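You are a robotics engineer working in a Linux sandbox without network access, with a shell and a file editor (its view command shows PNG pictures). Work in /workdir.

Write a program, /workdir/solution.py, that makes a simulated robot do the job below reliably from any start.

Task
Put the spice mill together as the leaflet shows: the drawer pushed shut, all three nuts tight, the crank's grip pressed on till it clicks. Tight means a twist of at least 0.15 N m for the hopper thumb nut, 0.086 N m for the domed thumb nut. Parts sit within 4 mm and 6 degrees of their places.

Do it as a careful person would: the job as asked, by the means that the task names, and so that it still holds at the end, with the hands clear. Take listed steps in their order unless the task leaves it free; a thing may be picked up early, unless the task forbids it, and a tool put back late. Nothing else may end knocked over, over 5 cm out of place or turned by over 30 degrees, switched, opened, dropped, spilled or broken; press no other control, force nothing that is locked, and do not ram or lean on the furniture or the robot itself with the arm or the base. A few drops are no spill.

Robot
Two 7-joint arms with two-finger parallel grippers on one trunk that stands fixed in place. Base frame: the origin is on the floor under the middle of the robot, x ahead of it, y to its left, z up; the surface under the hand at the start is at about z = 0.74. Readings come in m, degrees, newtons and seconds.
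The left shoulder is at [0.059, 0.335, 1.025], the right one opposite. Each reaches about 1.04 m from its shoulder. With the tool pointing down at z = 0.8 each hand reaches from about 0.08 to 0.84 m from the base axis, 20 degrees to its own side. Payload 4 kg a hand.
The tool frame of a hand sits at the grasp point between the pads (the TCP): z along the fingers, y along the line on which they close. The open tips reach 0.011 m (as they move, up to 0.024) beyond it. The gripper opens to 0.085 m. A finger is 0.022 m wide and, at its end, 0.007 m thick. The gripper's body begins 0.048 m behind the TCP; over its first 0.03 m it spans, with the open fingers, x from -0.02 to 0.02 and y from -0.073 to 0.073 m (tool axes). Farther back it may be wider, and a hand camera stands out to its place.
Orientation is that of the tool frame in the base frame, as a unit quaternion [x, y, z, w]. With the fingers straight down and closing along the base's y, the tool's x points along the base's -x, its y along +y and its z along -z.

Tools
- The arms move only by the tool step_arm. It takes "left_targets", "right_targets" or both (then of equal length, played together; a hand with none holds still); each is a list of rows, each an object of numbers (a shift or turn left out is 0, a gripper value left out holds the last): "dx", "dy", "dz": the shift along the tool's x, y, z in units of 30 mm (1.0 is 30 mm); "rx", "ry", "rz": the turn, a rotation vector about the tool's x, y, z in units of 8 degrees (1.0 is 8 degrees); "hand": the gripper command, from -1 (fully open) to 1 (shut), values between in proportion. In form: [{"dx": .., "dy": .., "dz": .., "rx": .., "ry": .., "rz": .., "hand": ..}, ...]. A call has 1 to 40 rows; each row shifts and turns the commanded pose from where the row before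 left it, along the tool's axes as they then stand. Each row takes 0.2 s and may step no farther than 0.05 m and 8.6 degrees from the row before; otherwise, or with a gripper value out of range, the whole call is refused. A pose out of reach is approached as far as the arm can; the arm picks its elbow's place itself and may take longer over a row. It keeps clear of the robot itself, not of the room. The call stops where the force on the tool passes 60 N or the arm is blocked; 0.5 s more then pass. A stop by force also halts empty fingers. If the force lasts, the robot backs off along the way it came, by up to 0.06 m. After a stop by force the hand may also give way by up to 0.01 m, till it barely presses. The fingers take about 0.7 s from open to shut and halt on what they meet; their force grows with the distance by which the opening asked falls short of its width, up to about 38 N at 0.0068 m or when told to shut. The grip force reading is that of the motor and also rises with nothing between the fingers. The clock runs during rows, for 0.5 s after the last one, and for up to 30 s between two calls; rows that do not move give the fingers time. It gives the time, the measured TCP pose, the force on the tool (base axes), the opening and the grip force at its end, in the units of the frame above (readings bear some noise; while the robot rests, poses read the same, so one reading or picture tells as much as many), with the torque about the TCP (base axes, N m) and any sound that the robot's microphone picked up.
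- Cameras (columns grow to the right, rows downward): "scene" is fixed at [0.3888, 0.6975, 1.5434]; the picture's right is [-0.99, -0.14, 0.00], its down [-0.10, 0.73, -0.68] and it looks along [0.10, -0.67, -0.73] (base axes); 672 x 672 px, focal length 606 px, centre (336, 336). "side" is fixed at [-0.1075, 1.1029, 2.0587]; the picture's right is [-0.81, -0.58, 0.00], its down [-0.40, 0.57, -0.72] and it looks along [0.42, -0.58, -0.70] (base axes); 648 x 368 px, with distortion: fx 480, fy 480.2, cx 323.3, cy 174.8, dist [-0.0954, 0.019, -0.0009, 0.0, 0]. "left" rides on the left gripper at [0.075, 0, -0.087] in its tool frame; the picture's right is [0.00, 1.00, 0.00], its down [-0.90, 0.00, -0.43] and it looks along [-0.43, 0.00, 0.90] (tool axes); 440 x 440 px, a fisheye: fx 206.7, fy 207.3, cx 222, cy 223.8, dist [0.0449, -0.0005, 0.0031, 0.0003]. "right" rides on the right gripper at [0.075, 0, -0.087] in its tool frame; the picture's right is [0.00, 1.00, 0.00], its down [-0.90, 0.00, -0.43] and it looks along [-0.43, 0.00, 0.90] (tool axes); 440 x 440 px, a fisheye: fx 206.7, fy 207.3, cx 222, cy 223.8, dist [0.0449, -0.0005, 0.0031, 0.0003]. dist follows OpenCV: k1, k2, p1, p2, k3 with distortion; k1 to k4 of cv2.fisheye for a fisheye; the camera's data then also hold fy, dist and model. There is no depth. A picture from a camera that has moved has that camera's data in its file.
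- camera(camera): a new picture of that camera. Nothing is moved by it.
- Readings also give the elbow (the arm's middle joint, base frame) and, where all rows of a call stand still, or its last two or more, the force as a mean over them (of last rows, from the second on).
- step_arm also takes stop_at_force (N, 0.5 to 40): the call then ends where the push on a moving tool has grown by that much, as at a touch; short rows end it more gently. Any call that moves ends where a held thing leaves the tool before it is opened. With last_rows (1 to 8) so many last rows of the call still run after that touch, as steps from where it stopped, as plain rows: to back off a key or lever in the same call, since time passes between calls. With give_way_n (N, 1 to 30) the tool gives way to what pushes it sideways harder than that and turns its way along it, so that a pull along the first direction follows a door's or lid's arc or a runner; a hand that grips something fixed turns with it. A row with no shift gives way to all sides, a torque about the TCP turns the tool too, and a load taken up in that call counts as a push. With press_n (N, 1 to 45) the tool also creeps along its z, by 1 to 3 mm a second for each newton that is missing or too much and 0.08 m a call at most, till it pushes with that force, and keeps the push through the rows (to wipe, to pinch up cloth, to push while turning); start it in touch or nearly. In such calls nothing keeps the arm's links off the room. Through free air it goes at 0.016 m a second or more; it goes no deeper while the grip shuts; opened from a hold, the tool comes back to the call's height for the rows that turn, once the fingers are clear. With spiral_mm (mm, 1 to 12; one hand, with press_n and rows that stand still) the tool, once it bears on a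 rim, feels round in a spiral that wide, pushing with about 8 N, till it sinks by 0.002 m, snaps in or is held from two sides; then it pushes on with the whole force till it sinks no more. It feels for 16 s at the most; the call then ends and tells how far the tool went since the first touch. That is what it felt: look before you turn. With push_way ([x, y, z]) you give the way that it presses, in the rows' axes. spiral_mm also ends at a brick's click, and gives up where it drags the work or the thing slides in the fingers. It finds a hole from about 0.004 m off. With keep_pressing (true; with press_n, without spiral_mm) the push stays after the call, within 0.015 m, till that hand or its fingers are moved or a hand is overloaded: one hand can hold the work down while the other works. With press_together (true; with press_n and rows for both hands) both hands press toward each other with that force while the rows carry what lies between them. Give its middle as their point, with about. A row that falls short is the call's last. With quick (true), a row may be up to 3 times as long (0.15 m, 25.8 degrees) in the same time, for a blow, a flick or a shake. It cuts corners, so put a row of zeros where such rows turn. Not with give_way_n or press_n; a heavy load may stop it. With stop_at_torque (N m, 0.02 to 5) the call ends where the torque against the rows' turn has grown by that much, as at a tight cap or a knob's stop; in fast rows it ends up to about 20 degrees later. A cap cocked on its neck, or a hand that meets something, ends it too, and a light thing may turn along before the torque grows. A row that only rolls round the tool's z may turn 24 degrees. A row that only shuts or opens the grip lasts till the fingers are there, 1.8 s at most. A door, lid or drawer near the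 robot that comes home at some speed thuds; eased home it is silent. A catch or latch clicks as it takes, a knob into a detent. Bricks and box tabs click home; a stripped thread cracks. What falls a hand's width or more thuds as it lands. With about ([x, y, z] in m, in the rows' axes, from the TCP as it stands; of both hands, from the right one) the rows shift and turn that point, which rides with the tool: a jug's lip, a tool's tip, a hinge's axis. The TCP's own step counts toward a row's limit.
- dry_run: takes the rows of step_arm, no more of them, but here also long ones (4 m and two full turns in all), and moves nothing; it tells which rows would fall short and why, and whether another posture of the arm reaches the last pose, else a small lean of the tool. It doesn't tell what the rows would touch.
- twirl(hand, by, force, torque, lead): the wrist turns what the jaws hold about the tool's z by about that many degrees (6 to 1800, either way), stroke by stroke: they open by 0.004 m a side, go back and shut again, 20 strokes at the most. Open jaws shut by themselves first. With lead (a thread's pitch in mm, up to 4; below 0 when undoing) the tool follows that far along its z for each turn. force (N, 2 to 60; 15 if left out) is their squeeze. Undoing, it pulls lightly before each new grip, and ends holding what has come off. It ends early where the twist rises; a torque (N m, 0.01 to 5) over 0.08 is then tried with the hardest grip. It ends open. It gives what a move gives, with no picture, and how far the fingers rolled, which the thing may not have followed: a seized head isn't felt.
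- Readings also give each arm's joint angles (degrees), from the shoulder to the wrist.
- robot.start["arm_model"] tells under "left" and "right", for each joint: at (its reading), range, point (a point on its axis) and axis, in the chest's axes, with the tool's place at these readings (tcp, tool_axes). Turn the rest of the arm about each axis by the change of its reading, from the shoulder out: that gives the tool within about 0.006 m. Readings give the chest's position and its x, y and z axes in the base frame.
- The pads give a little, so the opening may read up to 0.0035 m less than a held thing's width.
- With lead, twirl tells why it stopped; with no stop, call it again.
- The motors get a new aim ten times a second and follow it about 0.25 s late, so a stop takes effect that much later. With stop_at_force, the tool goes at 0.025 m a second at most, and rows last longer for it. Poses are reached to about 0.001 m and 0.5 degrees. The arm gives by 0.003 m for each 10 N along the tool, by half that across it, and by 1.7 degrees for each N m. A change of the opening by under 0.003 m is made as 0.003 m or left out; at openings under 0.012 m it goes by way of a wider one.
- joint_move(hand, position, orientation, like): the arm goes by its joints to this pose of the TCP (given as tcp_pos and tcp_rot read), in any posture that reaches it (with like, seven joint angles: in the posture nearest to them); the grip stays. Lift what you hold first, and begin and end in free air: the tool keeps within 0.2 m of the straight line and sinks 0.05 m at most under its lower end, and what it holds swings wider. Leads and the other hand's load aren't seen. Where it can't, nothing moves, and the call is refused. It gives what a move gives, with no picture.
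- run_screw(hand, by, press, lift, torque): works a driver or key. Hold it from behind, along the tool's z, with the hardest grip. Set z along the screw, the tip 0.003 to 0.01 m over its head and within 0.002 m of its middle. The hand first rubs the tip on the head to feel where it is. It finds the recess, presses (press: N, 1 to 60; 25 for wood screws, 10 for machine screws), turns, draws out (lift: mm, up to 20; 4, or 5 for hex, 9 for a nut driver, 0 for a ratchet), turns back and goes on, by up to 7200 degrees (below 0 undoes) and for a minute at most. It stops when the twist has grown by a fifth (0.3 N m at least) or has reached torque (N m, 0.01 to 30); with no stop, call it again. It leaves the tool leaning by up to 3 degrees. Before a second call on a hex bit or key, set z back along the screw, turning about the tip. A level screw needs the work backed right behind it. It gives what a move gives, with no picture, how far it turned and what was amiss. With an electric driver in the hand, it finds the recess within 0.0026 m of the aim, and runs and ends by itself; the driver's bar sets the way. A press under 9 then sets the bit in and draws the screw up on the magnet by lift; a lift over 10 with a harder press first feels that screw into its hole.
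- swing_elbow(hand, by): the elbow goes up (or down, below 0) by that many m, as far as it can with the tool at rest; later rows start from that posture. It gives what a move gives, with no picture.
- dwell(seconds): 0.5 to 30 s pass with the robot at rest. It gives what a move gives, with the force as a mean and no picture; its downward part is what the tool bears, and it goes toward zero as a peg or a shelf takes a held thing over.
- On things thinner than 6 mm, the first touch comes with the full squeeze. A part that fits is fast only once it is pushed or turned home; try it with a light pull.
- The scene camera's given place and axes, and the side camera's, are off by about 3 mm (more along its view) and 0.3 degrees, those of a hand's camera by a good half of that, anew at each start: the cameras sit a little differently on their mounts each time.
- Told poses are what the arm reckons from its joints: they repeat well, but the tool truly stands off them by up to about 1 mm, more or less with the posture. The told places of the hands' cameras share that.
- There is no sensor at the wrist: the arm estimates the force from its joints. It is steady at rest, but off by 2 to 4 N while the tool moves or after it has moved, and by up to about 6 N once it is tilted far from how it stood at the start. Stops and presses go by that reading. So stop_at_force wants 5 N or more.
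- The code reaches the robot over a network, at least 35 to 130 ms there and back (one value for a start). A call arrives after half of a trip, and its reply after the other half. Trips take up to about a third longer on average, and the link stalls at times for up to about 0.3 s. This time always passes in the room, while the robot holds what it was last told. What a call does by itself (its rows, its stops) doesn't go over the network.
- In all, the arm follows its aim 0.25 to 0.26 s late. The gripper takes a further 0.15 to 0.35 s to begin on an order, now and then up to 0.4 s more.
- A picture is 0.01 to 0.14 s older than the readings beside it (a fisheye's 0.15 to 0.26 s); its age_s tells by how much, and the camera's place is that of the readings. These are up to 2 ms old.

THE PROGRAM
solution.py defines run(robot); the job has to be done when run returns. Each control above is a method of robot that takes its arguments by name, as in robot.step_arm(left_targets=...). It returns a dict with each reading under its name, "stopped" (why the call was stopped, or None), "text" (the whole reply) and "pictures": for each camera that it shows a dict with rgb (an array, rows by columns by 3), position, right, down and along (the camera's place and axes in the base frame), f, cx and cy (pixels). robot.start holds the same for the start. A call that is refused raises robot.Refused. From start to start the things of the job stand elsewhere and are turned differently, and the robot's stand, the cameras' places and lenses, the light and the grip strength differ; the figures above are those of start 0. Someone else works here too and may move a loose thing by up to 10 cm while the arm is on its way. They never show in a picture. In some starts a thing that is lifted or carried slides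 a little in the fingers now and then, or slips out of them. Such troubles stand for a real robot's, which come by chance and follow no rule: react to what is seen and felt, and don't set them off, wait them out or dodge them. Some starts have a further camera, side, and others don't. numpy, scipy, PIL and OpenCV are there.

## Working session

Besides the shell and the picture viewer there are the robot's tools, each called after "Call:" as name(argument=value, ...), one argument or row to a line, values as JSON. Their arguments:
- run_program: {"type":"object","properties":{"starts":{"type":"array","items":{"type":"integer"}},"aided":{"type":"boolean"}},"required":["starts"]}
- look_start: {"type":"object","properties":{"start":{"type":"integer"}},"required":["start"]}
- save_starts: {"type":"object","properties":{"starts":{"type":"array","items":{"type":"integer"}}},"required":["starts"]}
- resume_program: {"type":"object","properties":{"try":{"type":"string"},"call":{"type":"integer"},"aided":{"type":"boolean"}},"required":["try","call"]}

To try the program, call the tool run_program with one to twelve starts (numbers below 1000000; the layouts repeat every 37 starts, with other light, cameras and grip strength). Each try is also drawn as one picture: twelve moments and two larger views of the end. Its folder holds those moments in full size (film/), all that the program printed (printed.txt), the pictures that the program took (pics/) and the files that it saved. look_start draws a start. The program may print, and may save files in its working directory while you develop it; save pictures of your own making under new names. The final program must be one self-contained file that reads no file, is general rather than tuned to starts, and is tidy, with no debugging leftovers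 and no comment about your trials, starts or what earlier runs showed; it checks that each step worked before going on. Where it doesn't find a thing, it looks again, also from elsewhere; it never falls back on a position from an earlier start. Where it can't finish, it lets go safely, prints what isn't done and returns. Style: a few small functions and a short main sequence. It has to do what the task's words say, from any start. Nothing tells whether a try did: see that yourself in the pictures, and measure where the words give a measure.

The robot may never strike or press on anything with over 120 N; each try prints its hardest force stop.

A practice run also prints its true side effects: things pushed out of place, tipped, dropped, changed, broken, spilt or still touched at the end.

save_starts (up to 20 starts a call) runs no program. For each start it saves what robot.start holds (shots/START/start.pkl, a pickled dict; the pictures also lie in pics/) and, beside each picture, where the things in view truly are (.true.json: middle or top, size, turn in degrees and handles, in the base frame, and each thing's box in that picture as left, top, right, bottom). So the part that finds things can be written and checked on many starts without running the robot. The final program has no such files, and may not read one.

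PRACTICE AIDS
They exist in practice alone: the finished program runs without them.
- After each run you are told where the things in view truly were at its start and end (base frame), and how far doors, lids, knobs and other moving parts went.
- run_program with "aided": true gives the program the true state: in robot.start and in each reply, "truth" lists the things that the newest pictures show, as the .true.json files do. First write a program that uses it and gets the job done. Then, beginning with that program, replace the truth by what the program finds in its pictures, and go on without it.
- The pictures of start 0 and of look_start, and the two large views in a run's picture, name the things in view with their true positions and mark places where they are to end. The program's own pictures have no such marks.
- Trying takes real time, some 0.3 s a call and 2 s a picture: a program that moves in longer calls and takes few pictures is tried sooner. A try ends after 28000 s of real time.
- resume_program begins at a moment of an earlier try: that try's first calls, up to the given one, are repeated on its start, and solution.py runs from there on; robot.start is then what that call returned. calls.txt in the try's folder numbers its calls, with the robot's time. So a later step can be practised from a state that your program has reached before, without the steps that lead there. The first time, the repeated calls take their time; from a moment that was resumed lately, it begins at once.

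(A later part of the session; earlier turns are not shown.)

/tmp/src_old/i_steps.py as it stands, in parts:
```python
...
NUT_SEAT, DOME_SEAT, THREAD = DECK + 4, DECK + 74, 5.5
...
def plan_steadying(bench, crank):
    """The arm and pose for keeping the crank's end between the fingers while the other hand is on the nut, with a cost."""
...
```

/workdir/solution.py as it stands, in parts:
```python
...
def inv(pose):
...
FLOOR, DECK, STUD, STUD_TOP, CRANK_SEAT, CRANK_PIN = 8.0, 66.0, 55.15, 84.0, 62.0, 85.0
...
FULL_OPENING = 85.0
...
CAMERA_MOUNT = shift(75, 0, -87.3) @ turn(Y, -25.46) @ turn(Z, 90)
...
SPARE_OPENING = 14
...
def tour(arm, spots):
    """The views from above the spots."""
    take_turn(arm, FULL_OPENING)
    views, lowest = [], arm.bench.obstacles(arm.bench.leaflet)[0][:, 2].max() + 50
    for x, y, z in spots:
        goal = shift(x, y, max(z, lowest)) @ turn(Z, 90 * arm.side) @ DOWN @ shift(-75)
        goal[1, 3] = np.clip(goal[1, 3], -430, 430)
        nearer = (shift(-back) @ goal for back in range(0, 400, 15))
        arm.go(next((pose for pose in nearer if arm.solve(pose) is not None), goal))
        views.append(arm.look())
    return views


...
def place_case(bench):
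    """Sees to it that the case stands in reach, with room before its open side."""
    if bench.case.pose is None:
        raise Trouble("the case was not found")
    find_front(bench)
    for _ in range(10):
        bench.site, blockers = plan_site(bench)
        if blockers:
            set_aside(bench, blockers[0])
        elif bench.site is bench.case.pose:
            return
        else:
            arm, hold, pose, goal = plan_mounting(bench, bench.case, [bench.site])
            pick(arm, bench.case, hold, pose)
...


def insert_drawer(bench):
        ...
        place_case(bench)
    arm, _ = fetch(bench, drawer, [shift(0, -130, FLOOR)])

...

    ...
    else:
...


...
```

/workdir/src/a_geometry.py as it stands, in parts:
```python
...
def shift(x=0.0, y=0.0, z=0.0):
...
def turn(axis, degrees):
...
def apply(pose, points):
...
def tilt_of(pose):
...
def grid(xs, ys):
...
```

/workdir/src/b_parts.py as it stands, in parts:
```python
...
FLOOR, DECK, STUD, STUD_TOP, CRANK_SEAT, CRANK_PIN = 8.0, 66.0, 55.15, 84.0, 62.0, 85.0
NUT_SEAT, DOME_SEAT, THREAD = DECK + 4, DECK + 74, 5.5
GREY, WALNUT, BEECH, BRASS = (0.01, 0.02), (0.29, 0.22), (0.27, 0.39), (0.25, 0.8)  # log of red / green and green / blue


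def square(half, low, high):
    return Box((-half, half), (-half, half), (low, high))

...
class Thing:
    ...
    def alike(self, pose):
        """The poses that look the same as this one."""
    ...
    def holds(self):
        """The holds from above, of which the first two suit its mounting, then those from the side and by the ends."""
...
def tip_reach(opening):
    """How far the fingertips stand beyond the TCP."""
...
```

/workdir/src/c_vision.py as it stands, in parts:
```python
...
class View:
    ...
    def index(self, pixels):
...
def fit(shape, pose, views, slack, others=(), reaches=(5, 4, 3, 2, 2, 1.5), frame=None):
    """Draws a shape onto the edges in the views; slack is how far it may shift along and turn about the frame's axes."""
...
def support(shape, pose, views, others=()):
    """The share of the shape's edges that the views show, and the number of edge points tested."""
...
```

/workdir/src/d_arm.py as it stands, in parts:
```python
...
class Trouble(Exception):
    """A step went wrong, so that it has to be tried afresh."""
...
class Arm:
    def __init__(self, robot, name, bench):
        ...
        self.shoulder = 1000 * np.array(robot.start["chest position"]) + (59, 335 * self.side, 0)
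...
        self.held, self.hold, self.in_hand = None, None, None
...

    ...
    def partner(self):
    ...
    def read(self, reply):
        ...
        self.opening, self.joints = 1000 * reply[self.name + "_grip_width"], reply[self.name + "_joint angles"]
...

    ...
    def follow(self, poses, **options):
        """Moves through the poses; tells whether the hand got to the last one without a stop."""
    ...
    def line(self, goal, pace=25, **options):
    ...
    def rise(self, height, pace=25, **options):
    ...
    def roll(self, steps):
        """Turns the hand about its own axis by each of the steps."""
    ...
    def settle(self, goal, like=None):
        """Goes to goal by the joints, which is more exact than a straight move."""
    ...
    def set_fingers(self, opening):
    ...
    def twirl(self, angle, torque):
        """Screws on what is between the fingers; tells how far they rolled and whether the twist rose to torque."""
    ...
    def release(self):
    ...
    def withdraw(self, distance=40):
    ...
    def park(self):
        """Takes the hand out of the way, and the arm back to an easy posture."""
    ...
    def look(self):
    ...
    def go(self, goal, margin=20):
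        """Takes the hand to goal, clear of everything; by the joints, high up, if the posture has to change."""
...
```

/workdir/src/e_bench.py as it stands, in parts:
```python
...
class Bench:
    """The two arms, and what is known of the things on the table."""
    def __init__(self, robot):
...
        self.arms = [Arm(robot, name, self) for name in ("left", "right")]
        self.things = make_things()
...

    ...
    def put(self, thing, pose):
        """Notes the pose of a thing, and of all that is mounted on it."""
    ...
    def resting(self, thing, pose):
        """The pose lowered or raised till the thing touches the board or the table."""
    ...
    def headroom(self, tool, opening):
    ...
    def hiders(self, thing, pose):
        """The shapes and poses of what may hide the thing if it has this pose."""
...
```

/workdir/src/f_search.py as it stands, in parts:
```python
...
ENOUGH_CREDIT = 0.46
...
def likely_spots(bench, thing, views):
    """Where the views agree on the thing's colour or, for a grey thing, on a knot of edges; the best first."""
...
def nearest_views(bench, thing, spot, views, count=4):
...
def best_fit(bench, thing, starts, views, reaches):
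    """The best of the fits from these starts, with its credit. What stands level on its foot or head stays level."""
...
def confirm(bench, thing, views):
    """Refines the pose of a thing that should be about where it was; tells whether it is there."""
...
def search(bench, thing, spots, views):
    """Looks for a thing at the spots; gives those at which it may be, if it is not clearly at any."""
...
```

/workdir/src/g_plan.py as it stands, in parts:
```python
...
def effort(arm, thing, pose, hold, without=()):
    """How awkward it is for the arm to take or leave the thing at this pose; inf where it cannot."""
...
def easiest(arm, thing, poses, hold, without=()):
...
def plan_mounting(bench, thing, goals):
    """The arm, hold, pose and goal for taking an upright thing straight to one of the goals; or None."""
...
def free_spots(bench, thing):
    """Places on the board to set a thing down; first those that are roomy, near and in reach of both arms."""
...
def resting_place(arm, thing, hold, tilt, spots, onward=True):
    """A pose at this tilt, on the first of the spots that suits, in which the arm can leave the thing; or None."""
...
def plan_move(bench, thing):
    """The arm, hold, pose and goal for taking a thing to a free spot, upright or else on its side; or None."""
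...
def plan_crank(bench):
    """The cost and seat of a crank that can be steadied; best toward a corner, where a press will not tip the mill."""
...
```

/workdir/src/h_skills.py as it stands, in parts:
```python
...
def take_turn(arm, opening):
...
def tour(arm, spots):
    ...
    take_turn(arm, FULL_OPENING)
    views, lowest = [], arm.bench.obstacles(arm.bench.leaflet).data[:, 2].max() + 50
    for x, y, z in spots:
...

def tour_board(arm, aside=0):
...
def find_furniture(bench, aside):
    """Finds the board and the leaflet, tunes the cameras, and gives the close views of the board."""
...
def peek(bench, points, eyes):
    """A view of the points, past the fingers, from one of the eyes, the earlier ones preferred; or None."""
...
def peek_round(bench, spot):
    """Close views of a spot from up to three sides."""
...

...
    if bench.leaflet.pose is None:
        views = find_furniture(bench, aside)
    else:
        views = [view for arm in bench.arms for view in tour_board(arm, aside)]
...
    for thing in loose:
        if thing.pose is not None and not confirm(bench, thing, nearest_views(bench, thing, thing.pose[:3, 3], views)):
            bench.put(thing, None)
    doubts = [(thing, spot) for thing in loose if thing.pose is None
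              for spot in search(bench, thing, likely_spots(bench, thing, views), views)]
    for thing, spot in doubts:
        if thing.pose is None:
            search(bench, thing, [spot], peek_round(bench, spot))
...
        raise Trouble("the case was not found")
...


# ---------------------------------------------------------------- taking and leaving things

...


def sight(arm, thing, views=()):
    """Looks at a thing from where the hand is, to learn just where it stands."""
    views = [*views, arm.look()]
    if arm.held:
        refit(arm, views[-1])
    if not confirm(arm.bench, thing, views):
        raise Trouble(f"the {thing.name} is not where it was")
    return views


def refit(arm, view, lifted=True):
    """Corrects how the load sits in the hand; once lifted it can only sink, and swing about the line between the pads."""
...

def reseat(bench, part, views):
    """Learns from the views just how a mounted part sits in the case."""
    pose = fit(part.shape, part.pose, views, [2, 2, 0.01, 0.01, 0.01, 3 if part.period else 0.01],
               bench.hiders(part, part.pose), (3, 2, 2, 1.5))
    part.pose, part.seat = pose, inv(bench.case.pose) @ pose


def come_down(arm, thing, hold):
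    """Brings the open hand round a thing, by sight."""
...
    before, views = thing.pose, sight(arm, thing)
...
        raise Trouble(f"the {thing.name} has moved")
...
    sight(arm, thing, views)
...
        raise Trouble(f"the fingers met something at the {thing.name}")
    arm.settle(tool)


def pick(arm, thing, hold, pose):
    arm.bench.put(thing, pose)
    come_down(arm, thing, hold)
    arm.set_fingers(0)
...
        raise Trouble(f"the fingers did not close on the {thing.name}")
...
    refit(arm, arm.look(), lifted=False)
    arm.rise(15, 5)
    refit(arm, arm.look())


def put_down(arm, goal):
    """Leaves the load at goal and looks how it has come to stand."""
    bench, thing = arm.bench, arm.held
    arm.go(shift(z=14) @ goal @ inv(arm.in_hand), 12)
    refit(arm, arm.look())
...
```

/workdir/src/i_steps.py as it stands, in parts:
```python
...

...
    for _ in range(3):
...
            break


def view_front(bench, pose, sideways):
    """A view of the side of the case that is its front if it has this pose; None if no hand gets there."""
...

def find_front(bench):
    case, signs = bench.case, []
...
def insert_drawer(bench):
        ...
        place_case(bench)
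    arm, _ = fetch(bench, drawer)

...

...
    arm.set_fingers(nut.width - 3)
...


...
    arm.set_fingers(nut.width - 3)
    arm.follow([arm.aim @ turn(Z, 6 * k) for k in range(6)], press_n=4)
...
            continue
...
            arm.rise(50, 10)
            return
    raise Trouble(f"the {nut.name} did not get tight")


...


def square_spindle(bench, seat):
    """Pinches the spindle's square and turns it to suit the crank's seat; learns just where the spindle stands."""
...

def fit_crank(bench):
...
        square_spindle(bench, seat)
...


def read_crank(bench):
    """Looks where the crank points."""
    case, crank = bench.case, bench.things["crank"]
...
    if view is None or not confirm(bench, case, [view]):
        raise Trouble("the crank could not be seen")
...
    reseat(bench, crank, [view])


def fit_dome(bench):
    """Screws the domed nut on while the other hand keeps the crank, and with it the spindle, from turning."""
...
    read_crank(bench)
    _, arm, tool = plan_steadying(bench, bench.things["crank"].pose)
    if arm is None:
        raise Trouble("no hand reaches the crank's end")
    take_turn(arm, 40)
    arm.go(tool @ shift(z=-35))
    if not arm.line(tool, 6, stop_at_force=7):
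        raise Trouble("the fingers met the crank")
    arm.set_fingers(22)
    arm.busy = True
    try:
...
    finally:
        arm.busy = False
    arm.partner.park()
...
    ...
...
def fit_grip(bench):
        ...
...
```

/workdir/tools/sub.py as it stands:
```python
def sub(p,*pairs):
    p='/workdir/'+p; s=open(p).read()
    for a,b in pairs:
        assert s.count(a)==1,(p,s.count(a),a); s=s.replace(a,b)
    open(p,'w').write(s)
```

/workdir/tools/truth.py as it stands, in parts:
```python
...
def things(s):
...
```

```bash
cd /workdir; cat > /tmp/e.py <<'E'
from sub import sub
s=open('src/h_skills.py').read()
s=s.replace('bench.leaflet)[0][:, 2]','bench.leaflet).data[:, 2]')
i=s.index('def survey(')
s=s[:i]+'''def survey(bench):
    """Looks the table over: is all where it was, and where is what is missing?"""
    aside, case, before = next(bench.asides), bench.case, bench.case.pose
    if bench.leaflet.pose is None:
        views = find_furniture(bench, aside)
    else:
        views = [view for arm in bench.arms for view in tour_board(arm, aside)]
    loose = [thing for thing in (case, *bench.parts) if thing.seat is None]
    for thing in loose:
        if thing.pose is not None and not confirm(bench, thing, nearest_views(bench, thing, thing.pose[:3, 3], views)):
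            bench.put(thing, None)
    doubts = [(thing, spot) for thing in loose if thing.pose is None
              for spot in search(bench, thing, likely_spots(bench, thing, views), views)]
    for thing, spot in doubts:
        if thing.pose is None:
            search(bench, thing, [spot], peek_round(bench, spot))
    if case.pose is None:
        bench.put(case, before)
        raise Trouble("the case was not found")
    if before is not None and case.pose[:3, 0] @ before[:3, 0] < 0:  # from above, its front looks like its back
        bench.put(case, case.pose @ turn(Z, 180))


# ---------------------------------------------------------------- taking and leaving things

DITHER = [(0.42 * np.sqrt(k) * np.cos(2.4 * k), 0.42 * np.sqrt(k) * np.sin(2.4 * k)) for k in range(30)]


def sight(arm, thing, views=()):
    """Looks at a thing from where the hand is, to learn just where it stands."""
    views = [*views, arm.look()]
    if arm.held:
        refit(arm, views[-1])
    if not confirm(arm.bench, thing, views):
        raise Trouble(f"the {thing.name} is not where it was")
    return views


'''+s[s.index('def refit('):s.index('def come_down(')]+'''def reseat(bench, part, views):
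    """Learns from the views just how a mounted part sits in the case."""
    pose = fit(part.shape, part.pose, views, [2, 2, 0.01, 0.01, 0.01, 3 if part.period else 0.01],
               bench.hiders(part, part.pose), (3, 2, 2, 1.5))
    part.pose, part.seat = pose, inv(bench.case.pose) @ pose


def come_down(arm, thing, hold):
    """Brings the open hand round a thing, by sight."""
    take_turn(arm, hold.width + SPARE_OPENING)
    arm.go(shift(z=50) @ thing.pose @ hold.pose)
    before, views = thing.pose, sight(arm, thing)
    if np.linalg.norm(thing.pose[:3, 3] - before[:3, 3]) > 6 and effort(arm, thing, thing.pose, hold) == np.inf:
        raise Trouble(f"the {thing.name} has moved")
    arm.line(shift(z=22) @ thing.pose @ hold.pose, 12)
    sight(arm, thing, views)
    tool = thing.pose @ hold.pose
    tool = shift(z=max(0, 0.7 - arm.bench.headroom(tool, hold.width))) @ tool
    if not arm.line(tool, 5, stop_at_force=7):
        raise Trouble(f"the fingers met something at the {thing.name}")
    arm.settle(tool)


def pick(arm, thing, hold, pose):
    arm.bench.put(thing, pose)
    come_down(arm, thing, hold)
    arm.set_fingers(0)
    if not max(2, hold.width - 5) < arm.opening < hold.width + 3:
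        raise Trouble(f"the fingers did not close on the {thing.name}")
    arm.held, arm.hold, arm.in_hand = thing, hold, inv(arm.pose) @ thing.pose
    arm.in_hand[1, 3] = inv(hold.pose)[1, 3]
    refit(arm, arm.look(), lifted=False)
    arm.rise(15, 5)
    refit(arm, arm.look())


def put_down(arm, goal):
    """Leaves the load at goal and looks how it has come to stand."""
    bench, thing = arm.bench, arm.held
    arm.go(shift(z=14) @ goal @ inv(arm.in_hand), 12)
    refit(arm, arm.look())
    arm.line(shift(z=5) @ goal @ inv(arm.in_hand), 5)
    arm.line(shift(z=-1) @ goal @ inv(arm.in_hand), 2, stop_at_force=5)
    arm.release()
    arm.withdraw()
    bench.put(thing, goal)
    sight(arm, thing)


def with_neighbours(bench, thing):
    """The thing and then the loose parts close to it."""
    gaps = [(np.linalg.norm(apply(part.pose, part.shape.skin) - apply(thing.pose, thing.core), axis=1).min(), part)
            for part in bench.parts if part is not thing and part.pose is not None and part.seat is None]
    return [thing] + [part for gap, part in sorted(gaps, key=first) if gap < thing.radius + 60]


def set_aside(bench, wanted):
    """Takes a thing to a free spot; where the hand cannot get at it, it takes a neighbour away instead."""
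    for thing in with_neighbours(bench, wanted):
        plan = plan_move(bench, thing)
        if plan:
            arm, hold, pose, goal = plan
            pick(arm, thing, hold, pose)
            return put_down(arm, goal)
    raise Trouble(f"there is no way to take hold of the {wanted.name}")


def fetch(bench, thing):
    """Picks a part up for one of its seats, after standing it up within reach if need be; gives the arm and the seat."""
    if thing.pose is None:
        raise Trouble(f"the {thing.name} was not found")
    for _ in range(6):
        plan = tilt_of(thing.pose) < 2.5 and plan_mounting(bench, thing, [bench.case.pose @ seat for seat in thing.seats])
        if plan:
            arm, hold, pose, goal = plan
            pick(arm, thing, hold, pose)
            return arm, inv(bench.case.pose) @ goal
        set_aside(bench, thing)
    raise Trouble(f"the {thing.name} could not be made ready")


def sink(arm, seat, feel):
    """Lets the load down, with feel in a spiral wherever it is held up; gives how far over its seat it stays."""
    def height():
        return (inv(arm.bench.case.pose @ seat) @ arm.load)[2, 3]

    before = np.inf
    while 2.5 < height() < before - 1.5:
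        arm.rise(-2 - height(), 2, stop_at_force=5)
        before = height()
        if feel and before > 2.5:
            arm.follow([arm.aim] * 3, press_n=8, spiral_mm=3)
    return height()


def lower(arm, seat):
    """Brings the load to its seat by sight and feel; gives the seat. A spiral would only turn the crank under the grip."""
    bench, thing, crank = arm.bench, arm.held, arm.bench.things["crank"]
    on_crank, height = thing.name == "grip", thing.entry + 1

    def over(x, y, z):
        return bench.case.pose @ shift(x, y, z) @ seat @ inv(arm.in_hand)

    arm.go(over(0, 0, thing.entry + 30), 12)
    sight(arm, bench.case)
    arm.line(over(0, 0, thing.entry + 5), 10)
    for x, y in DITHER[:None if on_crank else 6]:
        views = sight(arm, bench.case)
        if on_crank:
            reseat(bench, crank, views)
            seat = shift(*apply(crank.seat, (CRANK_PIN, 0, 7)) - seat[:3, 3]) @ seat
        arm.settle(over(x, y, height + 2))
        height = sink(arm, seat, not on_crank)
        if height < 2.5:
            return seat
        arm.rise(5)
    arm.rise(thing.entry + 10 - height, 5)
    raise Trouble(f"the {thing.name} did not go down on its seat")


def leave(arm, seat):
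    """Lets go of a mounted part and looks that it stays on its seat."""
    bench, thing = arm.bench, arm.held
    arm.release()
    thing.seat = seat
    arm.rise(50, 10)
    if best_fit(bench, thing, [bench.case.pose @ seat], sight(arm, bench.case), (3, 2, 1.5))[0] < 0.15:
        thing.seat = thing.pose = None
        raise Trouble(f"the {thing.name} is not on its seat")


def look_on_seat(bench, thing):
    """A part that is nowhere on the table may have dropped on its seat."""
    pose = bench.case.pose @ thing.seats[0]
    views = peek_round(bench, apply(pose, thing.core))
    if views and confirm(bench, bench.case, views) and best_fit(bench, thing, [pose], views, (3, 2, 1.5))[0] > ENOUGH_CREDIT:
        thing.pose, thing.seat = pose, thing.seats[0]


def mount(bench, thing):
    if thing.pose is None:
        look_on_seat(bench, thing)
    if thing.seat is None:
        arm, seat = fetch(bench, thing)
        leave(arm, lower(arm, seat))


def let_go(bench):
    """Frees both hands: a load is set down, fingers are opened and drawn back."""
    for arm in sorted(bench.arms, key=lambda arm: tilt_of(arm.pose), reverse=True):
        if arm.held:
            arm.rise(30, 10)
            thing, hold = arm.held, dataclasses.replace(arm.hold, pose=inv(arm.in_hand))
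            spots = free_spots(bench, thing)[:60:4]
            goals = (resting_place(arm, thing, hold, tilt, spots, onward)
                     for onward in (thing is not bench.case, False) for tilt in thing.tilts)
            put_down(arm, next((goal for goal in goals if goal is not None), bench.resting(thing, thing.pose)))
        elif arm.aim is not arm.home:
            arm.set_fingers(min(FULL_OPENING, arm.opening + 10))
            arm.withdraw()
'''
open('src/h_skills.py','w').write(s)

s=open('src/i_steps.py').read()
s=s.replace('''NUT_SEAT, DOME_SEAT, THREAD = DECK + 4, DECK + 74, 5.5


def all_round(seat):
    return [seat @ turn(Z, angle) for angle in range(0, 360, 15)]
''','''

def find_parts(bench):
    for _ in range(3):
        survey(bench)
        if all(part.pose is not None for part in bench.parts):
            break
''').replace('''    if bench.case.pose is None:
        raise Trouble("the case was not found")
    find_front''','    find_front').replace('fetch(bench, drawer, [shift(0, -130, FLOOR)])','fetch(bench, drawer)')
i=s.index('def tighten(')
s=s[:i]+'''def ease_on(arm, nut):
    """A stroke with a back-turn after each step, which keeps the spindle's square in the middle of its play in the crank."""
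    arm.roll([(arm.side * arm.joints[6] - 100) / -12] * 12)
    arm.set_fingers(nut.width - 3)
    arm.roll([22, 23, 0, -15, 0] * 7)
    arm.set_fingers(nut.width + 10)
    nut.turned += 210


def tighten(arm, nut, torque, gently=False):
    """Runs a nut down its thread till it takes the torque, and checks that it is down and turns no more."""
    _, nut.pose = easiest(arm, nut, nut.alike(nut.pose), nut.holds[0])
    come_down(arm, nut, nut.holds[0])
    arm.set_fingers(nut.width - 3)
    arm.follow([arm.aim @ turn(Z, 6 * k) for k in range(6)], press_n=4)
    for _ in range(12):
        if gently and 1650 < nut.turned < 2100:
            ease_on(arm, nut)
            continue
        rolled, tight = arm.twirl(580, torque)
        nut.turned += rolled
        nut.seat[2, 3] = nut.seats[0][2, 3] - min(THREAD, nut.turned / 360)
        if tight and rolled < 15 and nut.turned > 1600:
            arm.rise(50, 10)
            return
    raise Trouble(f"the {nut.name} did not get tight")


def fit_nut(bench, nut):
    mount(bench, nut)
    arm = min(bench.arms, key=lambda arm: easiest(arm, nut, nut.alike(nut.pose), nut.holds[0])[0] + (arm.aim is arm.home))
    tighten(arm, nut, 0.2)


'''+s[s.index('def square_spindle('):s.index('def reseat(')]+'''def fit_crank(bench):
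    crank, (cost, seat) = bench.things["crank"], plan_crank(bench)
    if cost == np.inf:
        raise Trouble("no hand could steady the crank")
    if crank.seat is None and crank.pose is not None:
        square_spindle(bench, seat)
    crank.seats = [shift(*bench.things["spindle"].seat[:2, 3]) @ seat]
    mount(bench, crank)


def read_crank(bench):
    """Looks where the crank points."""
    case, crank = bench.case, bench.things["crank"]
    eyes = [(x, y, z) for z in (165, 200) for x, y in ((60, 70), (60, -70), (130, 0), (-20, 0))]
    view = peek(bench, apply(crank.pose, grid(range(0, 100, 12), (-10, 10))), apply(crank.pose, eyes))
    if view is None or not confirm(bench, case, [view]):
        raise Trouble("the crank could not be seen")
    crank.pose = max(all_round(crank.pose, 3), key=lambda pose: support(crank.shape, pose, [view])[0])
    reseat(bench, crank, [view])


def fit_dome(bench):
    """Screws the domed nut on while the other hand keeps the crank, and with it the spindle, from turning."""
    dome = bench.things["domed nut"]
    dome.seats = all_round(shift(*bench.things["spindle"].seat[:2, 3], DOME_SEAT + THREAD))
    mount(bench, dome)
    read_crank(bench)
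    _, arm, tool = plan_steadying(bench, bench.things["crank"].pose)
    if arm is None:
        raise Trouble("no hand reaches the crank's end")
    take_turn(arm, 40)
    arm.go(tool @ shift(z=-35))
    if not arm.line(tool, 6, stop_at_force=7):
        raise Trouble("the fingers met the crank")
    arm.set_fingers(22)
    arm.busy = True
    try:
        tighten(arm.partner, dome, 0.15, gently=True)
    finally:
        arm.busy = False
    arm.partner.park()
    arm.set_fingers(40)
    arm.withdraw()


def press_grip(bench, grip):
    """Presses on the grip with the shut fingers till it snaps, then lifts the crank's end by as much as it gave."""
    hold = grip.holds[0]
    _, pose, arm = min(((cost + (arm.aim is arm.home), pose, arm) for arm in bench.arms
                        for cost, pose in [easiest(arm, grip, grip.alike(grip.pose), hold)]), key=first)
    on_top = shift(z=35 - grip.tips + tip_reach(0) - tip_reach(hold.width)) @ pose @ hold.pose
    take_turn(arm, 0)
    arm.go(shift(z=10) @ on_top, 5)
    arm.rise(-20, 2, stop_at_force=5)
    for force in range(12, 40, 6):
        if "snap" not in arm.sounds[arm.sounds_before:]:
            arm.follow([arm.aim] * 8, press_n=force)
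    sag = np.clip(on_top[2, 3] - arm.pose[2, 3], 0, 6)
    arm.rise(18, 6)
    arm.set_fingers(hold.width + SPARE_OPENING)
    arm.settle(shift(z=25) @ pose @ hold.pose)
    arm.rise(-25 - sag, 5, stop_at_force=7)
    arm.set_fingers(0)
    arm.rise(sag, 1, stop_at_force=8)
    arm.set_fingers(hold.width + SPARE_OPENING)
    arm.rise(50, 10)


def fit_grip(bench):
    crank, grip = bench.things["crank"], bench.things["grip"]
    read_crank(bench)
    grip.seats = all_round(crank.seat @ shift(CRANK_PIN, 0, 7))
    if grip.seat is not None:
        grip.seat, grip.pose = grip.seats[0], bench.case.pose @ grip.seats[0]
    bench.sounds.clear()
    mount(bench, grip)
    press_grip(bench, grip)
    if "snap" not in bench.sounds:
        raise Trouble("the grip did not click")


def on(name, action):
    return lambda bench: action(bench, bench.things[name])


STEPS = {
    "find the parts": find_parts,
    "stand the case in reach": place_case,
    "slide the drawer in": insert_drawer,
    "push the drawer shut": shut_drawer,
    "set the grinding ring in": on("ring", mount),
    "set the spindle in": on("spindle", mount),
    "set the hopper on": on("hopper", mount),
    "tighten the first hopper nut": on("first nut", fit_nut),
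    "tighten the second hopper nut": on("second nut", fit_nut),
    "set the crank on": fit_crank,
    "tighten the domed nut": fit_dome,
    "press the grip on": fit_grip,
    "see that the drawer is still shut": shut_drawer,
}


def stand_clear(bench):
    for arm in bench.arms:
        arm.park()


def succeeds(robot, bench, *actions):
    try:
        for action in actions:
            action(bench)
    except (Trouble, robot.Refused) as trouble:
        print("Trouble:", trouble)
        return False
    return True


def carry_out(robot, bench, step):
    """Does a step; after a trouble it frees the hands, looks the table over anew and tries again."""
    return succeeds(robot, bench, step) or any(succeeds(robot, bench, let_go, survey, step) for _ in range(9))


def run(robot):
    bench, left = Bench(robot), list(STEPS)
    while left and carry_out(robot, bench, STEPS[left[0]]):
        left.pop(0)
    if not any(succeeds(robot, bench, let_go, stand_clear) for _ in range(3)):
        left.append("take the hands clear")
    print("Not done: " + "; ".join(left) if left else "The spice mill is put together.")
'''
s=s.replace('"snap" not in arm.sounds[arm.sounds_before:]','"snap" not in bench.sounds')
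open('src/i_steps.py','w').write(s)
sub('src/d_arm.py',('self.mount, self.cast, self.busy, self.sounds = CAMERA_MOUNT, 0, False, []','self.mount, self.cast, self.busy = CAMERA_MOUNT, 0, False'),('self.sounds.append(reply.get("heard"))','self.bench.sounds += str(reply.get("heard", ""))'))
sub('src/e_bench.py',('        self.arms = [Arm','        self.sounds = ""  # what the microphone has picked up\n        self.arms = [Arm'))
sub('src/i_steps.py',('bench.sounds.clear()','bench.sounds = ""'))
E
PYTHONPATH=tools python3 /tmp/e.py; export OMP_NUM_THREADS=1; (python3 tools/plans.py "range(0,37,2)" > /tmp/p2a 2>&1 &) ; timeout 500 python3 tools/plans.py "range(1,37,2)" > /tmp/p2b 2>&1; cat /tmp/p2a /tmp/p2b | grep -v "crank yaw" | cut -c1-100 | head -150
```

```text
layout 0 case [665.39 124.43 752.  ] yaw 75.9 tilt 0.0
  move domed nut r tilt 0->0 lean 0/0 w24 l12 to [537. -28.] 3s
  carry case to [538.08 121.57 752.  ] yaw 144.0 tilt 0.0 l12 5s
  move drawer l tilt 0->0 lean 0/0 w5 l12 to [477. 330.] 1s
  move second nut l tilt 91->90 lean 1/0 w22 l12 to [620.  -2.] 5s
  move second nut r tilt 90->0 lean 40/50 w22 l12 to [624.  -9.] 1s
  move grip r tilt 78->0 lean 38/40 w27 l11 to [ 515. -110.] 1s
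  36s
layout 2 case [578.81 142.41 752.  ] yaw -89.6 tilt 0.0
  carry case to [528. 143. 752.] yaw -120.0 tilt 0.0 l12 9s
  move spindle l tilt 55->98 lean 15/28 w10 l12 to [623.  15.] 3s
  move spindle l tilt 98->0 lean 48/50 w10 l12 to [627.  22.] 2s
  move grip r tilt 78->0 lean 38/40 w27 l11 to [ 529. -104.] 2s
  29s
layout 4 case [558.36   0.04 752.  ] yaw -91.1 tilt 0.0
  move hopper r tilt 10->0 lean 10/0 w22 l12 to [443. 161.] 1s
  move second nut l tilt 0->0 lean 10/10 w22 l12 to [499. 146.] 4s
  move grip l tilt 75->80 lean 15/10 w36 l7 to [516. 146.] 19s
  move grip r tilt 80->0 lean 40/40 w27 l11 to [499. 146.] 2s
  43s
layout 6 case [575.3   22.58 752.  ] yaw -53.9 tilt 0.0
  carry case to [559.95  26.62 752.  ] yaw -73.0 tilt 0.0 l12 9s
  move drawer r tilt 0->0 lean 0/0 w5 l12 to [395. 194.] 1s
  move grip r tilt 78->0 lean 38/40 w27 l11 to [ 477. -153.] 2s
  25s
layout 8 case [557.13  76.6  752.  ] yaw -88.8 tilt 0.0
  carry case to [613.3    2.58 752.  ] yaw -134.0 tilt 0.0 l12 9s
  move spindle l tilt 98->98 lean 2/2 w10 l12 to [515. 118.] 3s
  move spindle l tilt 98->0 lean 48/50 w10 l12 to [521. 123.] 1s
  move hopper r tilt 12->0 lean 12/0 w22 l12 to [507. 151.] 1s
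  move grip r tilt 79->0 lean 39/40 w27 l11 to [452.  52.] 3s
  29s
layout 10 case [662.81 378.38 752.  ] yaw 21.8 tilt 0.0
  move drawer r tilt 0->0 lean 0/0 w5 l12 to [642.  -8.] 1s
  carry case to [525.11 134.93 752.  ] yaw -70.0 tilt 0.0 l12 4s
  move grip r tilt 79->0 lean 39/40 w27 l11 to [585.   1.] 3s
  22s
layout 12 case [531.81 166.88 752.  ] yaw -72.2 tilt 0.0
  carry case to [505.26 152.41 752.  ] yaw -87.0 tilt 0.0 l12 7s
  move ring l tilt 28->0 lean 3/30 w42 l10 to [572.  -8.] 4s
  move domed nut l tilt 89->90 lean 1/0 w24 l12 to [608.  17.] 2s
  move domed nut r tilt 90->0 lean 50/40 w24 l5 to [613.   8.] 1s
  move grip l tilt 78->0 lean 28/50 w27 l11 to [ 535. -108.] 2s
  27s
layout 14 case [459.66 121.47 752.  ] yaw 169.3 tilt 0.0
  move spindle l tilt 99->98 lean 2/2 w10 l12 to [592.  40.] 1s
  move spindle r tilt 98->0 lean 48/50 w10 l12 to [596.  33.] 1s
  move domed nut r tilt 90->0 lean 42/50 w24 l5 to [ 466. -102.] 1s
  move grip r tilt 81->80 lean 17/10 w36 l7 to [600.   4.] 1s
  move grip r tilt 80->0 lean 30/50 w27 l11 to [598.   5.] 1s
  15s
layout 16 case [735.27 134.5  752.  ] yaw -84.3 tilt 0.0
  carry case to [595.11  53.83 752.  ] yaw 158.0 tilt 0.0 l12 5s
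  move ring r tilt 0->0 lean 10/10 w42 l12 to [ 604. -111.] 3s
  move second nut r tilt 90->0 lean 40/50 w22 l12 to [496. 156.] 2s
  move domed nut r tilt 0->0 lean 30/30 w24 l8 to [ 470. -166.] 1s
  move grip r tilt 78->0 lean 38/40 w27 l11 to [ 470. -166.] 2s
  22s
layout 18 case [352.42 -38.14 752.  ] yaw 167.4 tilt 0.0
  move first nut r tilt 90->0 lean 40/50 w22 l12 to [ 445. -193.] 1s
  move grip r tilt 79->80 lean 11/10 w27 l11 to [503. -54.] 22s
  move grip l tilt 80->0 lean 30/50 w27 l11 to [502. -58.] 2s
  43s
layout 20 case [471.27 121.22 752.  ] yaw -168.3 tilt 0.0
  move ring l tilt 19->0 lean 3/20 w42 l10 to [605.  -3.] 2s
  move second nut r tilt 89->0 lean 39/50 w22 l12 to [ 528. -109.] 1s
  move grip l tilt 79->80 lean 11/10 w27 l11 to [620.  -0.] 19s
  move grip r tilt 80->0 lean 30/50 w27 l11 to [605.  -3.] 5s
  37s
layout 22 case [527.74 -28.16 752.  ] yaw 166.9 tilt 0.0
  move first nut r tilt 0->0 lean 0/0 w22 l12 to [370. 201.] 2s
  move ring l tilt 33->0 lean 3/30 w42 l10 to [388.  62.] 2s
  move spindle r tilt 70->98 lean 10/18 w10 l12 to [530. 116.] 2s
  move spindle l tilt 98->0 lean 48/50 w10 l7 to [526. 122.] 1s
  move grip l tilt 79->0 lean 39/40 w27 l11 to [ 481. -173.] 2s
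  32s
layout 24 case [455.39  56.24 752.  ] yaw -179.6 tilt 0.0
  move ring l tilt 16->0 lean 7/10 w42 l12 to [412. 214.] 2s
  move spindle r tilt 70->98 lean 10/18 w10 l12 to [497. -87.] 2s
  move spindle l tilt 98->0 lean 48/50 w10 l12 to [489. -90.] 1s
  move domed nut l tilt 151->90 lean 31/30 w24 l12 to [ 359. -201.] 1s
  move domed nut r tilt 90->0 lean 50/40 w24 l5 to [ 358. -211.] 0s
  move grip r tilt 78->0 lean 31/50 w27 l11 to [ 386. -223.] 1s
  25s
layout 26 case [684.63 118.39 752.  ] yaw 152.4 tilt 0.0
  move ring r tilt 0->0 lean 0/0 w42 l12 to [582. -22.] 6s
  move spindle r tilt 0->0 lean 0/0 w10 l12 to [ 568. -106.] 3s
  carry case to [507. 128. 752.] yaw -105.0 tilt 0.0 l12 5s
  move second nut r tilt 0->0 lean 20/20 w22 l9 to [610.  -8.] 2s
  move grip l tilt 80->0 lean 30/50 w27 l11 to [ 512. -134.] 1s
  36s
layout 28 case [353.8   89.18 752.  ] yaw -0.9 tilt 0.0
  carry case to [358.54  87.57 752.  ] yaw -76.0 tilt 0.0 l12 10s
  move hopper l tilt 20->0 lean 20/0 w22 l12 to [533. 102.] 2s
  move grip r tilt 137->80 lean 40/20 w27 l9 to [549. -54.] 1s
  move grip l tilt 80->0 lean 40/40 w27 l11 to [544. -53.] 1s
  24s
layout 30 case [563.45  18.65 752.  ] yaw -106.0 tilt 0.0
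  move domed nut l tilt 0->0 lean 0/0 w24 l12 to [394. -23.] 7s
layout 1 case [560.8  151.58 752.  ] yaw -89.6 tilt 0.0
  carry case to [540. 134. 752.] yaw 135.0 tilt 0.0 l12 8s
  move ring l tilt 29->0 lean 9/20 w42 l10 to [413. 308.] 2s
  move grip r tilt 79->0 lean 39/40 w27 l11 to [427. -98.] 1s
  23s
layout 3 case [514.25  -7.33 752.  ] yaw -21.9 tilt 0.0
  move crank l tilt 0->0 lean 0/0 w22 l12 to [ 478. -245.] 2s
  carry case to [549.01 -13.21 752.  ] yaw -76.0 tilt 0.0 l12 5s
  move ring l tilt 18->0 lean 6/20 w42 l10 to [499. 147.] 2s
  move hopper r tilt 0->0 lean 15/15 w22 l12 to [499. 147.] 1s
  move second nut r tilt 0->0 lean 10/10 w22 l12 to [513. 132.] 4s
  move grip r tilt 82->0 lean 35/50 w27 l11 to [484. 119.] 6s
  37s
layout 5 case [682.07  59.75 752.  ] yaw 171.2 tilt 0.0
  carry case to [599.  22. 752.] yaw -105.0 tilt 0.0 l12 7s
  move spindle l tilt 98->0 lean 48/50 w10 l12 to [471. 166.] 1s
  move hopper r tilt 5->0 lean 5/0 w22 l12 to [471. 166.] 1s
  move crank r tilt 0->0 lean 30/30 w22 l8 to [443. -58.] 1s
  move grip r tilt 79->80 lean 15/0 w27 l11 to [448. -88.] 14s
  move grip l tilt 80->0 lean 30/50 w27 l11 to [457. -72.] 5s
  37s
layout 7 case [579.97 -17.   752.  ] yaw -94.7 tilt 0.0
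  move domed nut r tilt 0->0 lean 0/0 w24 l12 to [ 533. -148.] 13s
  move spindle l tilt 97->98 lean 13/12 w10 l12 to [496. 130.] 3s
  move spindle l tilt 98->0 lean 48/50 w10 l12 to [502. 135.] 1s
  move grip r tilt 78->0 lean 38/40 w27 l11 to [427. -83.] 2s
  36s
layout 9 case [543.84 -24.37 752.  ] yaw -90.5 tilt 0.0
  move domed nut l tilt 0->0 lean 0/0 w24 l12 to [398.  65.] 10s
  move spindle l tilt 98->98 lean 2/2 w10 l12 to [518. 116.] 2s
  move spindle l tilt 98->0 lean 48/50 w10 l12 to [524. 121.] 1s
  move grip r tilt 80->0 lean 40/40 w27 l11 to [398. -89.] 2s
  41s
layout 11 case [686.17 127.74 752.  ] yaw 80.6 tilt 0.0
  move drawer r tilt 0->0 lean 0/0 w5 l12 to [520. 241.] 1s
  carry case to [530.75  69.43 752.  ] yaw 106.0 tilt 0.0 l12 4s
  move ring l tilt 0->0 lean 10/10 w42 l12 to [623. -51.] 4s
  move grip r tilt 78->0 lean 38/40 w27 l11 to [ 499. -165.] 2s
  28s
layout 13 case [567.45 103.27 752.  ] yaw 62.0 tilt 0.0
  carry case to [544.21 136.99 752.  ] yaw 31.0 tilt 0.0 l12 11s
  move ring l tilt 14->0 lean 7/20 w42 l10 to [561. -29.] 3s
  move second nut l tilt 0->0 lean 10/10 w22 l12 to [617.   0.] 2s
  move grip l tilt 82->0 lean 42/40 w27 l11 to [434.  39.] 4s
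  34s
layout 15 case [604.31 106.14 752.  ] yaw -94.1 tilt 0.0
  carry case to [582.92  91.99 752.  ] yaw -154.0 tilt 0.0 l12 7s
  move drawer l tilt 9->0 lean 9/0 w5 l12 to [626. -73.] 1s
  move second nut r tilt 0->0 lean 0/0 w22 l12 to [556. -83.] 2s
  move crank l tilt 0->0 lean 15/15 w22 l9 to [542. -82.] 3s
  move domed nut r tilt 0->0 lean 30/30 w24 l8 to [452.  37.] 3s
```

```bash
cd /workdir; sleep 120; cat /tmp/p2a /tmp/p2b | grep -E "^layout" | wc -l; grep -B5 -E "TROUBLE|Error" /tmp/p2a /tmp/p2b | cut -c1-120; tail -n +85 /tmp/p2a | grep -v "crank yaw"| cut -c1-100
```

```text
34
  move spindle l tilt 98->0 lean 48/50 w10 l7 to [526. 122.] 1s
  move grip l tilt 79->0 lean 39/40 w27 l11 to [ 481. -173.] 2s
  32s
layout 24 case [455.39  56.24 752.  ] yaw -179.6 tilt 0.0
  move ring l tilt 16->0 lean 7/10 w42 l12 to [412. 214.] 2s
  move spindle r tilt 70->98 lean 10/18 w10 l12 to [497. -87.] 2s
  move spindle l tilt 98->0 lean 48/50 w10 l12 to [489. -90.] 1s
  move domed nut l tilt 151->90 lean 31/30 w24 l12 to [ 359. -201.] 1s
  move domed nut r tilt 90->0 lean 50/40 w24 l5 to [ 358. -211.] 0s
  move grip r tilt 78->0 lean 31/50 w27 l11 to [ 386. -223.] 1s
  25s
layout 26 case [684.63 118.39 752.  ] yaw 152.4 tilt 0.0
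  move ring r tilt 0->0 lean 0/0 w42 l12 to [582. -22.] 6s
  move spindle r tilt 0->0 lean 0/0 w10 l12 to [ 568. -106.] 3s
  carry case to [507. 128. 752.] yaw -105.0 tilt 0.0 l12 5s
  move second nut r tilt 0->0 lean 20/20 w22 l9 to [610.  -8.] 2s
  move grip l tilt 80->0 lean 30/50 w27 l11 to [ 512. -134.] 1s
  36s
layout 28 case [353.8   89.18 752.  ] yaw -0.9 tilt 0.0
  carry case to [358.54  87.57 752.  ] yaw -76.0 tilt 0.0 l12 10s
  move hopper l tilt 20->0 lean 20/0 w22 l12 to [533. 102.] 2s
  move grip r tilt 137->80 lean 40/20 w27 l9 to [549. -54.] 1s
  move grip l tilt 80->0 lean 40/40 w27 l11 to [544. -53.] 1s
  24s
layout 30 case [563.45  18.65 752.  ] yaw -106.0 tilt 0.0
  move domed nut l tilt 0->0 lean 0/0 w24 l12 to [394. -23.] 7s
  carry case to [527.47  24.85 752.  ] yaw -107.0 tilt 0.0 l12 8s
  move grip r tilt 79->0 lean 41/40 w27 l10 to [ 316. -230.] 0s
  35s
layout 32 case [587.7   13.67 752.  ] yaw -95.3 tilt 0.0
  move domed nut r tilt 0->0 lean 20/20 w24 l8 to [462. 114.] 1s
  move first nut r tilt 90->90 lean 0/0 w22 l12 to [441. -17.] 2s
  move first nut r tilt 90->0 lean 40/50 w22 l12 to [437. -10.] 1s
  move second nut l tilt 90->0 lean 40/50 w22 l12 to [437. -10.] 2s
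  move grip l tilt 82->0 lean 32/50 w27 l11 to [ 420. -205.] 1s
  21s
layout 34 case [582.9  119.33 752.  ] yaw -5.1 tilt 0.0
  move crank r tilt 0->0 lean 0/0 w22 l12 to [440.  31.] 1s
  carry case to [581.  79. 752.] yaw 0.0 tilt 0.0 l12 4s
  move second nut l tilt 0->0 lean 10/10 w22 l12 to [566. -67.] 3s
  move crank l tilt 0->0 lean 30/30 w22 l9 to [440.  45.] 2s
  move grip r tilt 79->0 lean 39/40 w27 l11 to [ 482. -123.] 1s
  22s
layout 36 case [621.61  84.6  752.  ] yaw -88.5 tilt 0.0
  carry case to [602.04  54.54 752.  ] yaw -133.0 tilt 0.0 l12 4s
  move ring l tilt 28->0 lean 8/30 w42 l10 to [472. 141.] 2s
  move second nut r tilt 0->0 lean 0/0 w22 l12 to [472. 127.] 2s
  move grip l tilt 80->0 lean 30/50 w27 l11 to [ 483. -167.] 1s
  18s
```

```bash
cd /workdir && ls && wc -l src/*.py tools/*.py && cat b && ls exp && tail -5 /tmp/p2a /tmp/p2b
```

```text
b
exp
layouts
pics
runs
shots
solution.py
src
start0
tools
   210 src/a_geometry.py
   171 src/b_parts.py
   146 src/c_vision.py
   217 src/d_arm.py
    84 src/e_bench.py
   135 src/f_search.py
   175 src/g_plan.py
   289 src/h_skills.py
   316 src/i_steps.py
    95 tools/base.py
     8 tools/build.py
    20 tools/detect.py
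    43 tools/dev.py
    55 tools/dims.py
    20 tools/grid.py
   133 tools/harness.py
    11 tools/mont.py
    14 tools/pecks.py
    47 tools/plans.py
    14 tools/show.py
     5 tools/sub.py
    35 tools/sv.py
    13 tools/top.py
     8 tools/truth.py
     8 tools/twirls.py
  2272 total
#!/bin/bash
cd /workdir; python3 tools/build.py exp/$1.py $2
click.py
full.py
ins.py
old
play.py
torq.py
upto.pytail: option used in invalid context -- 5
```

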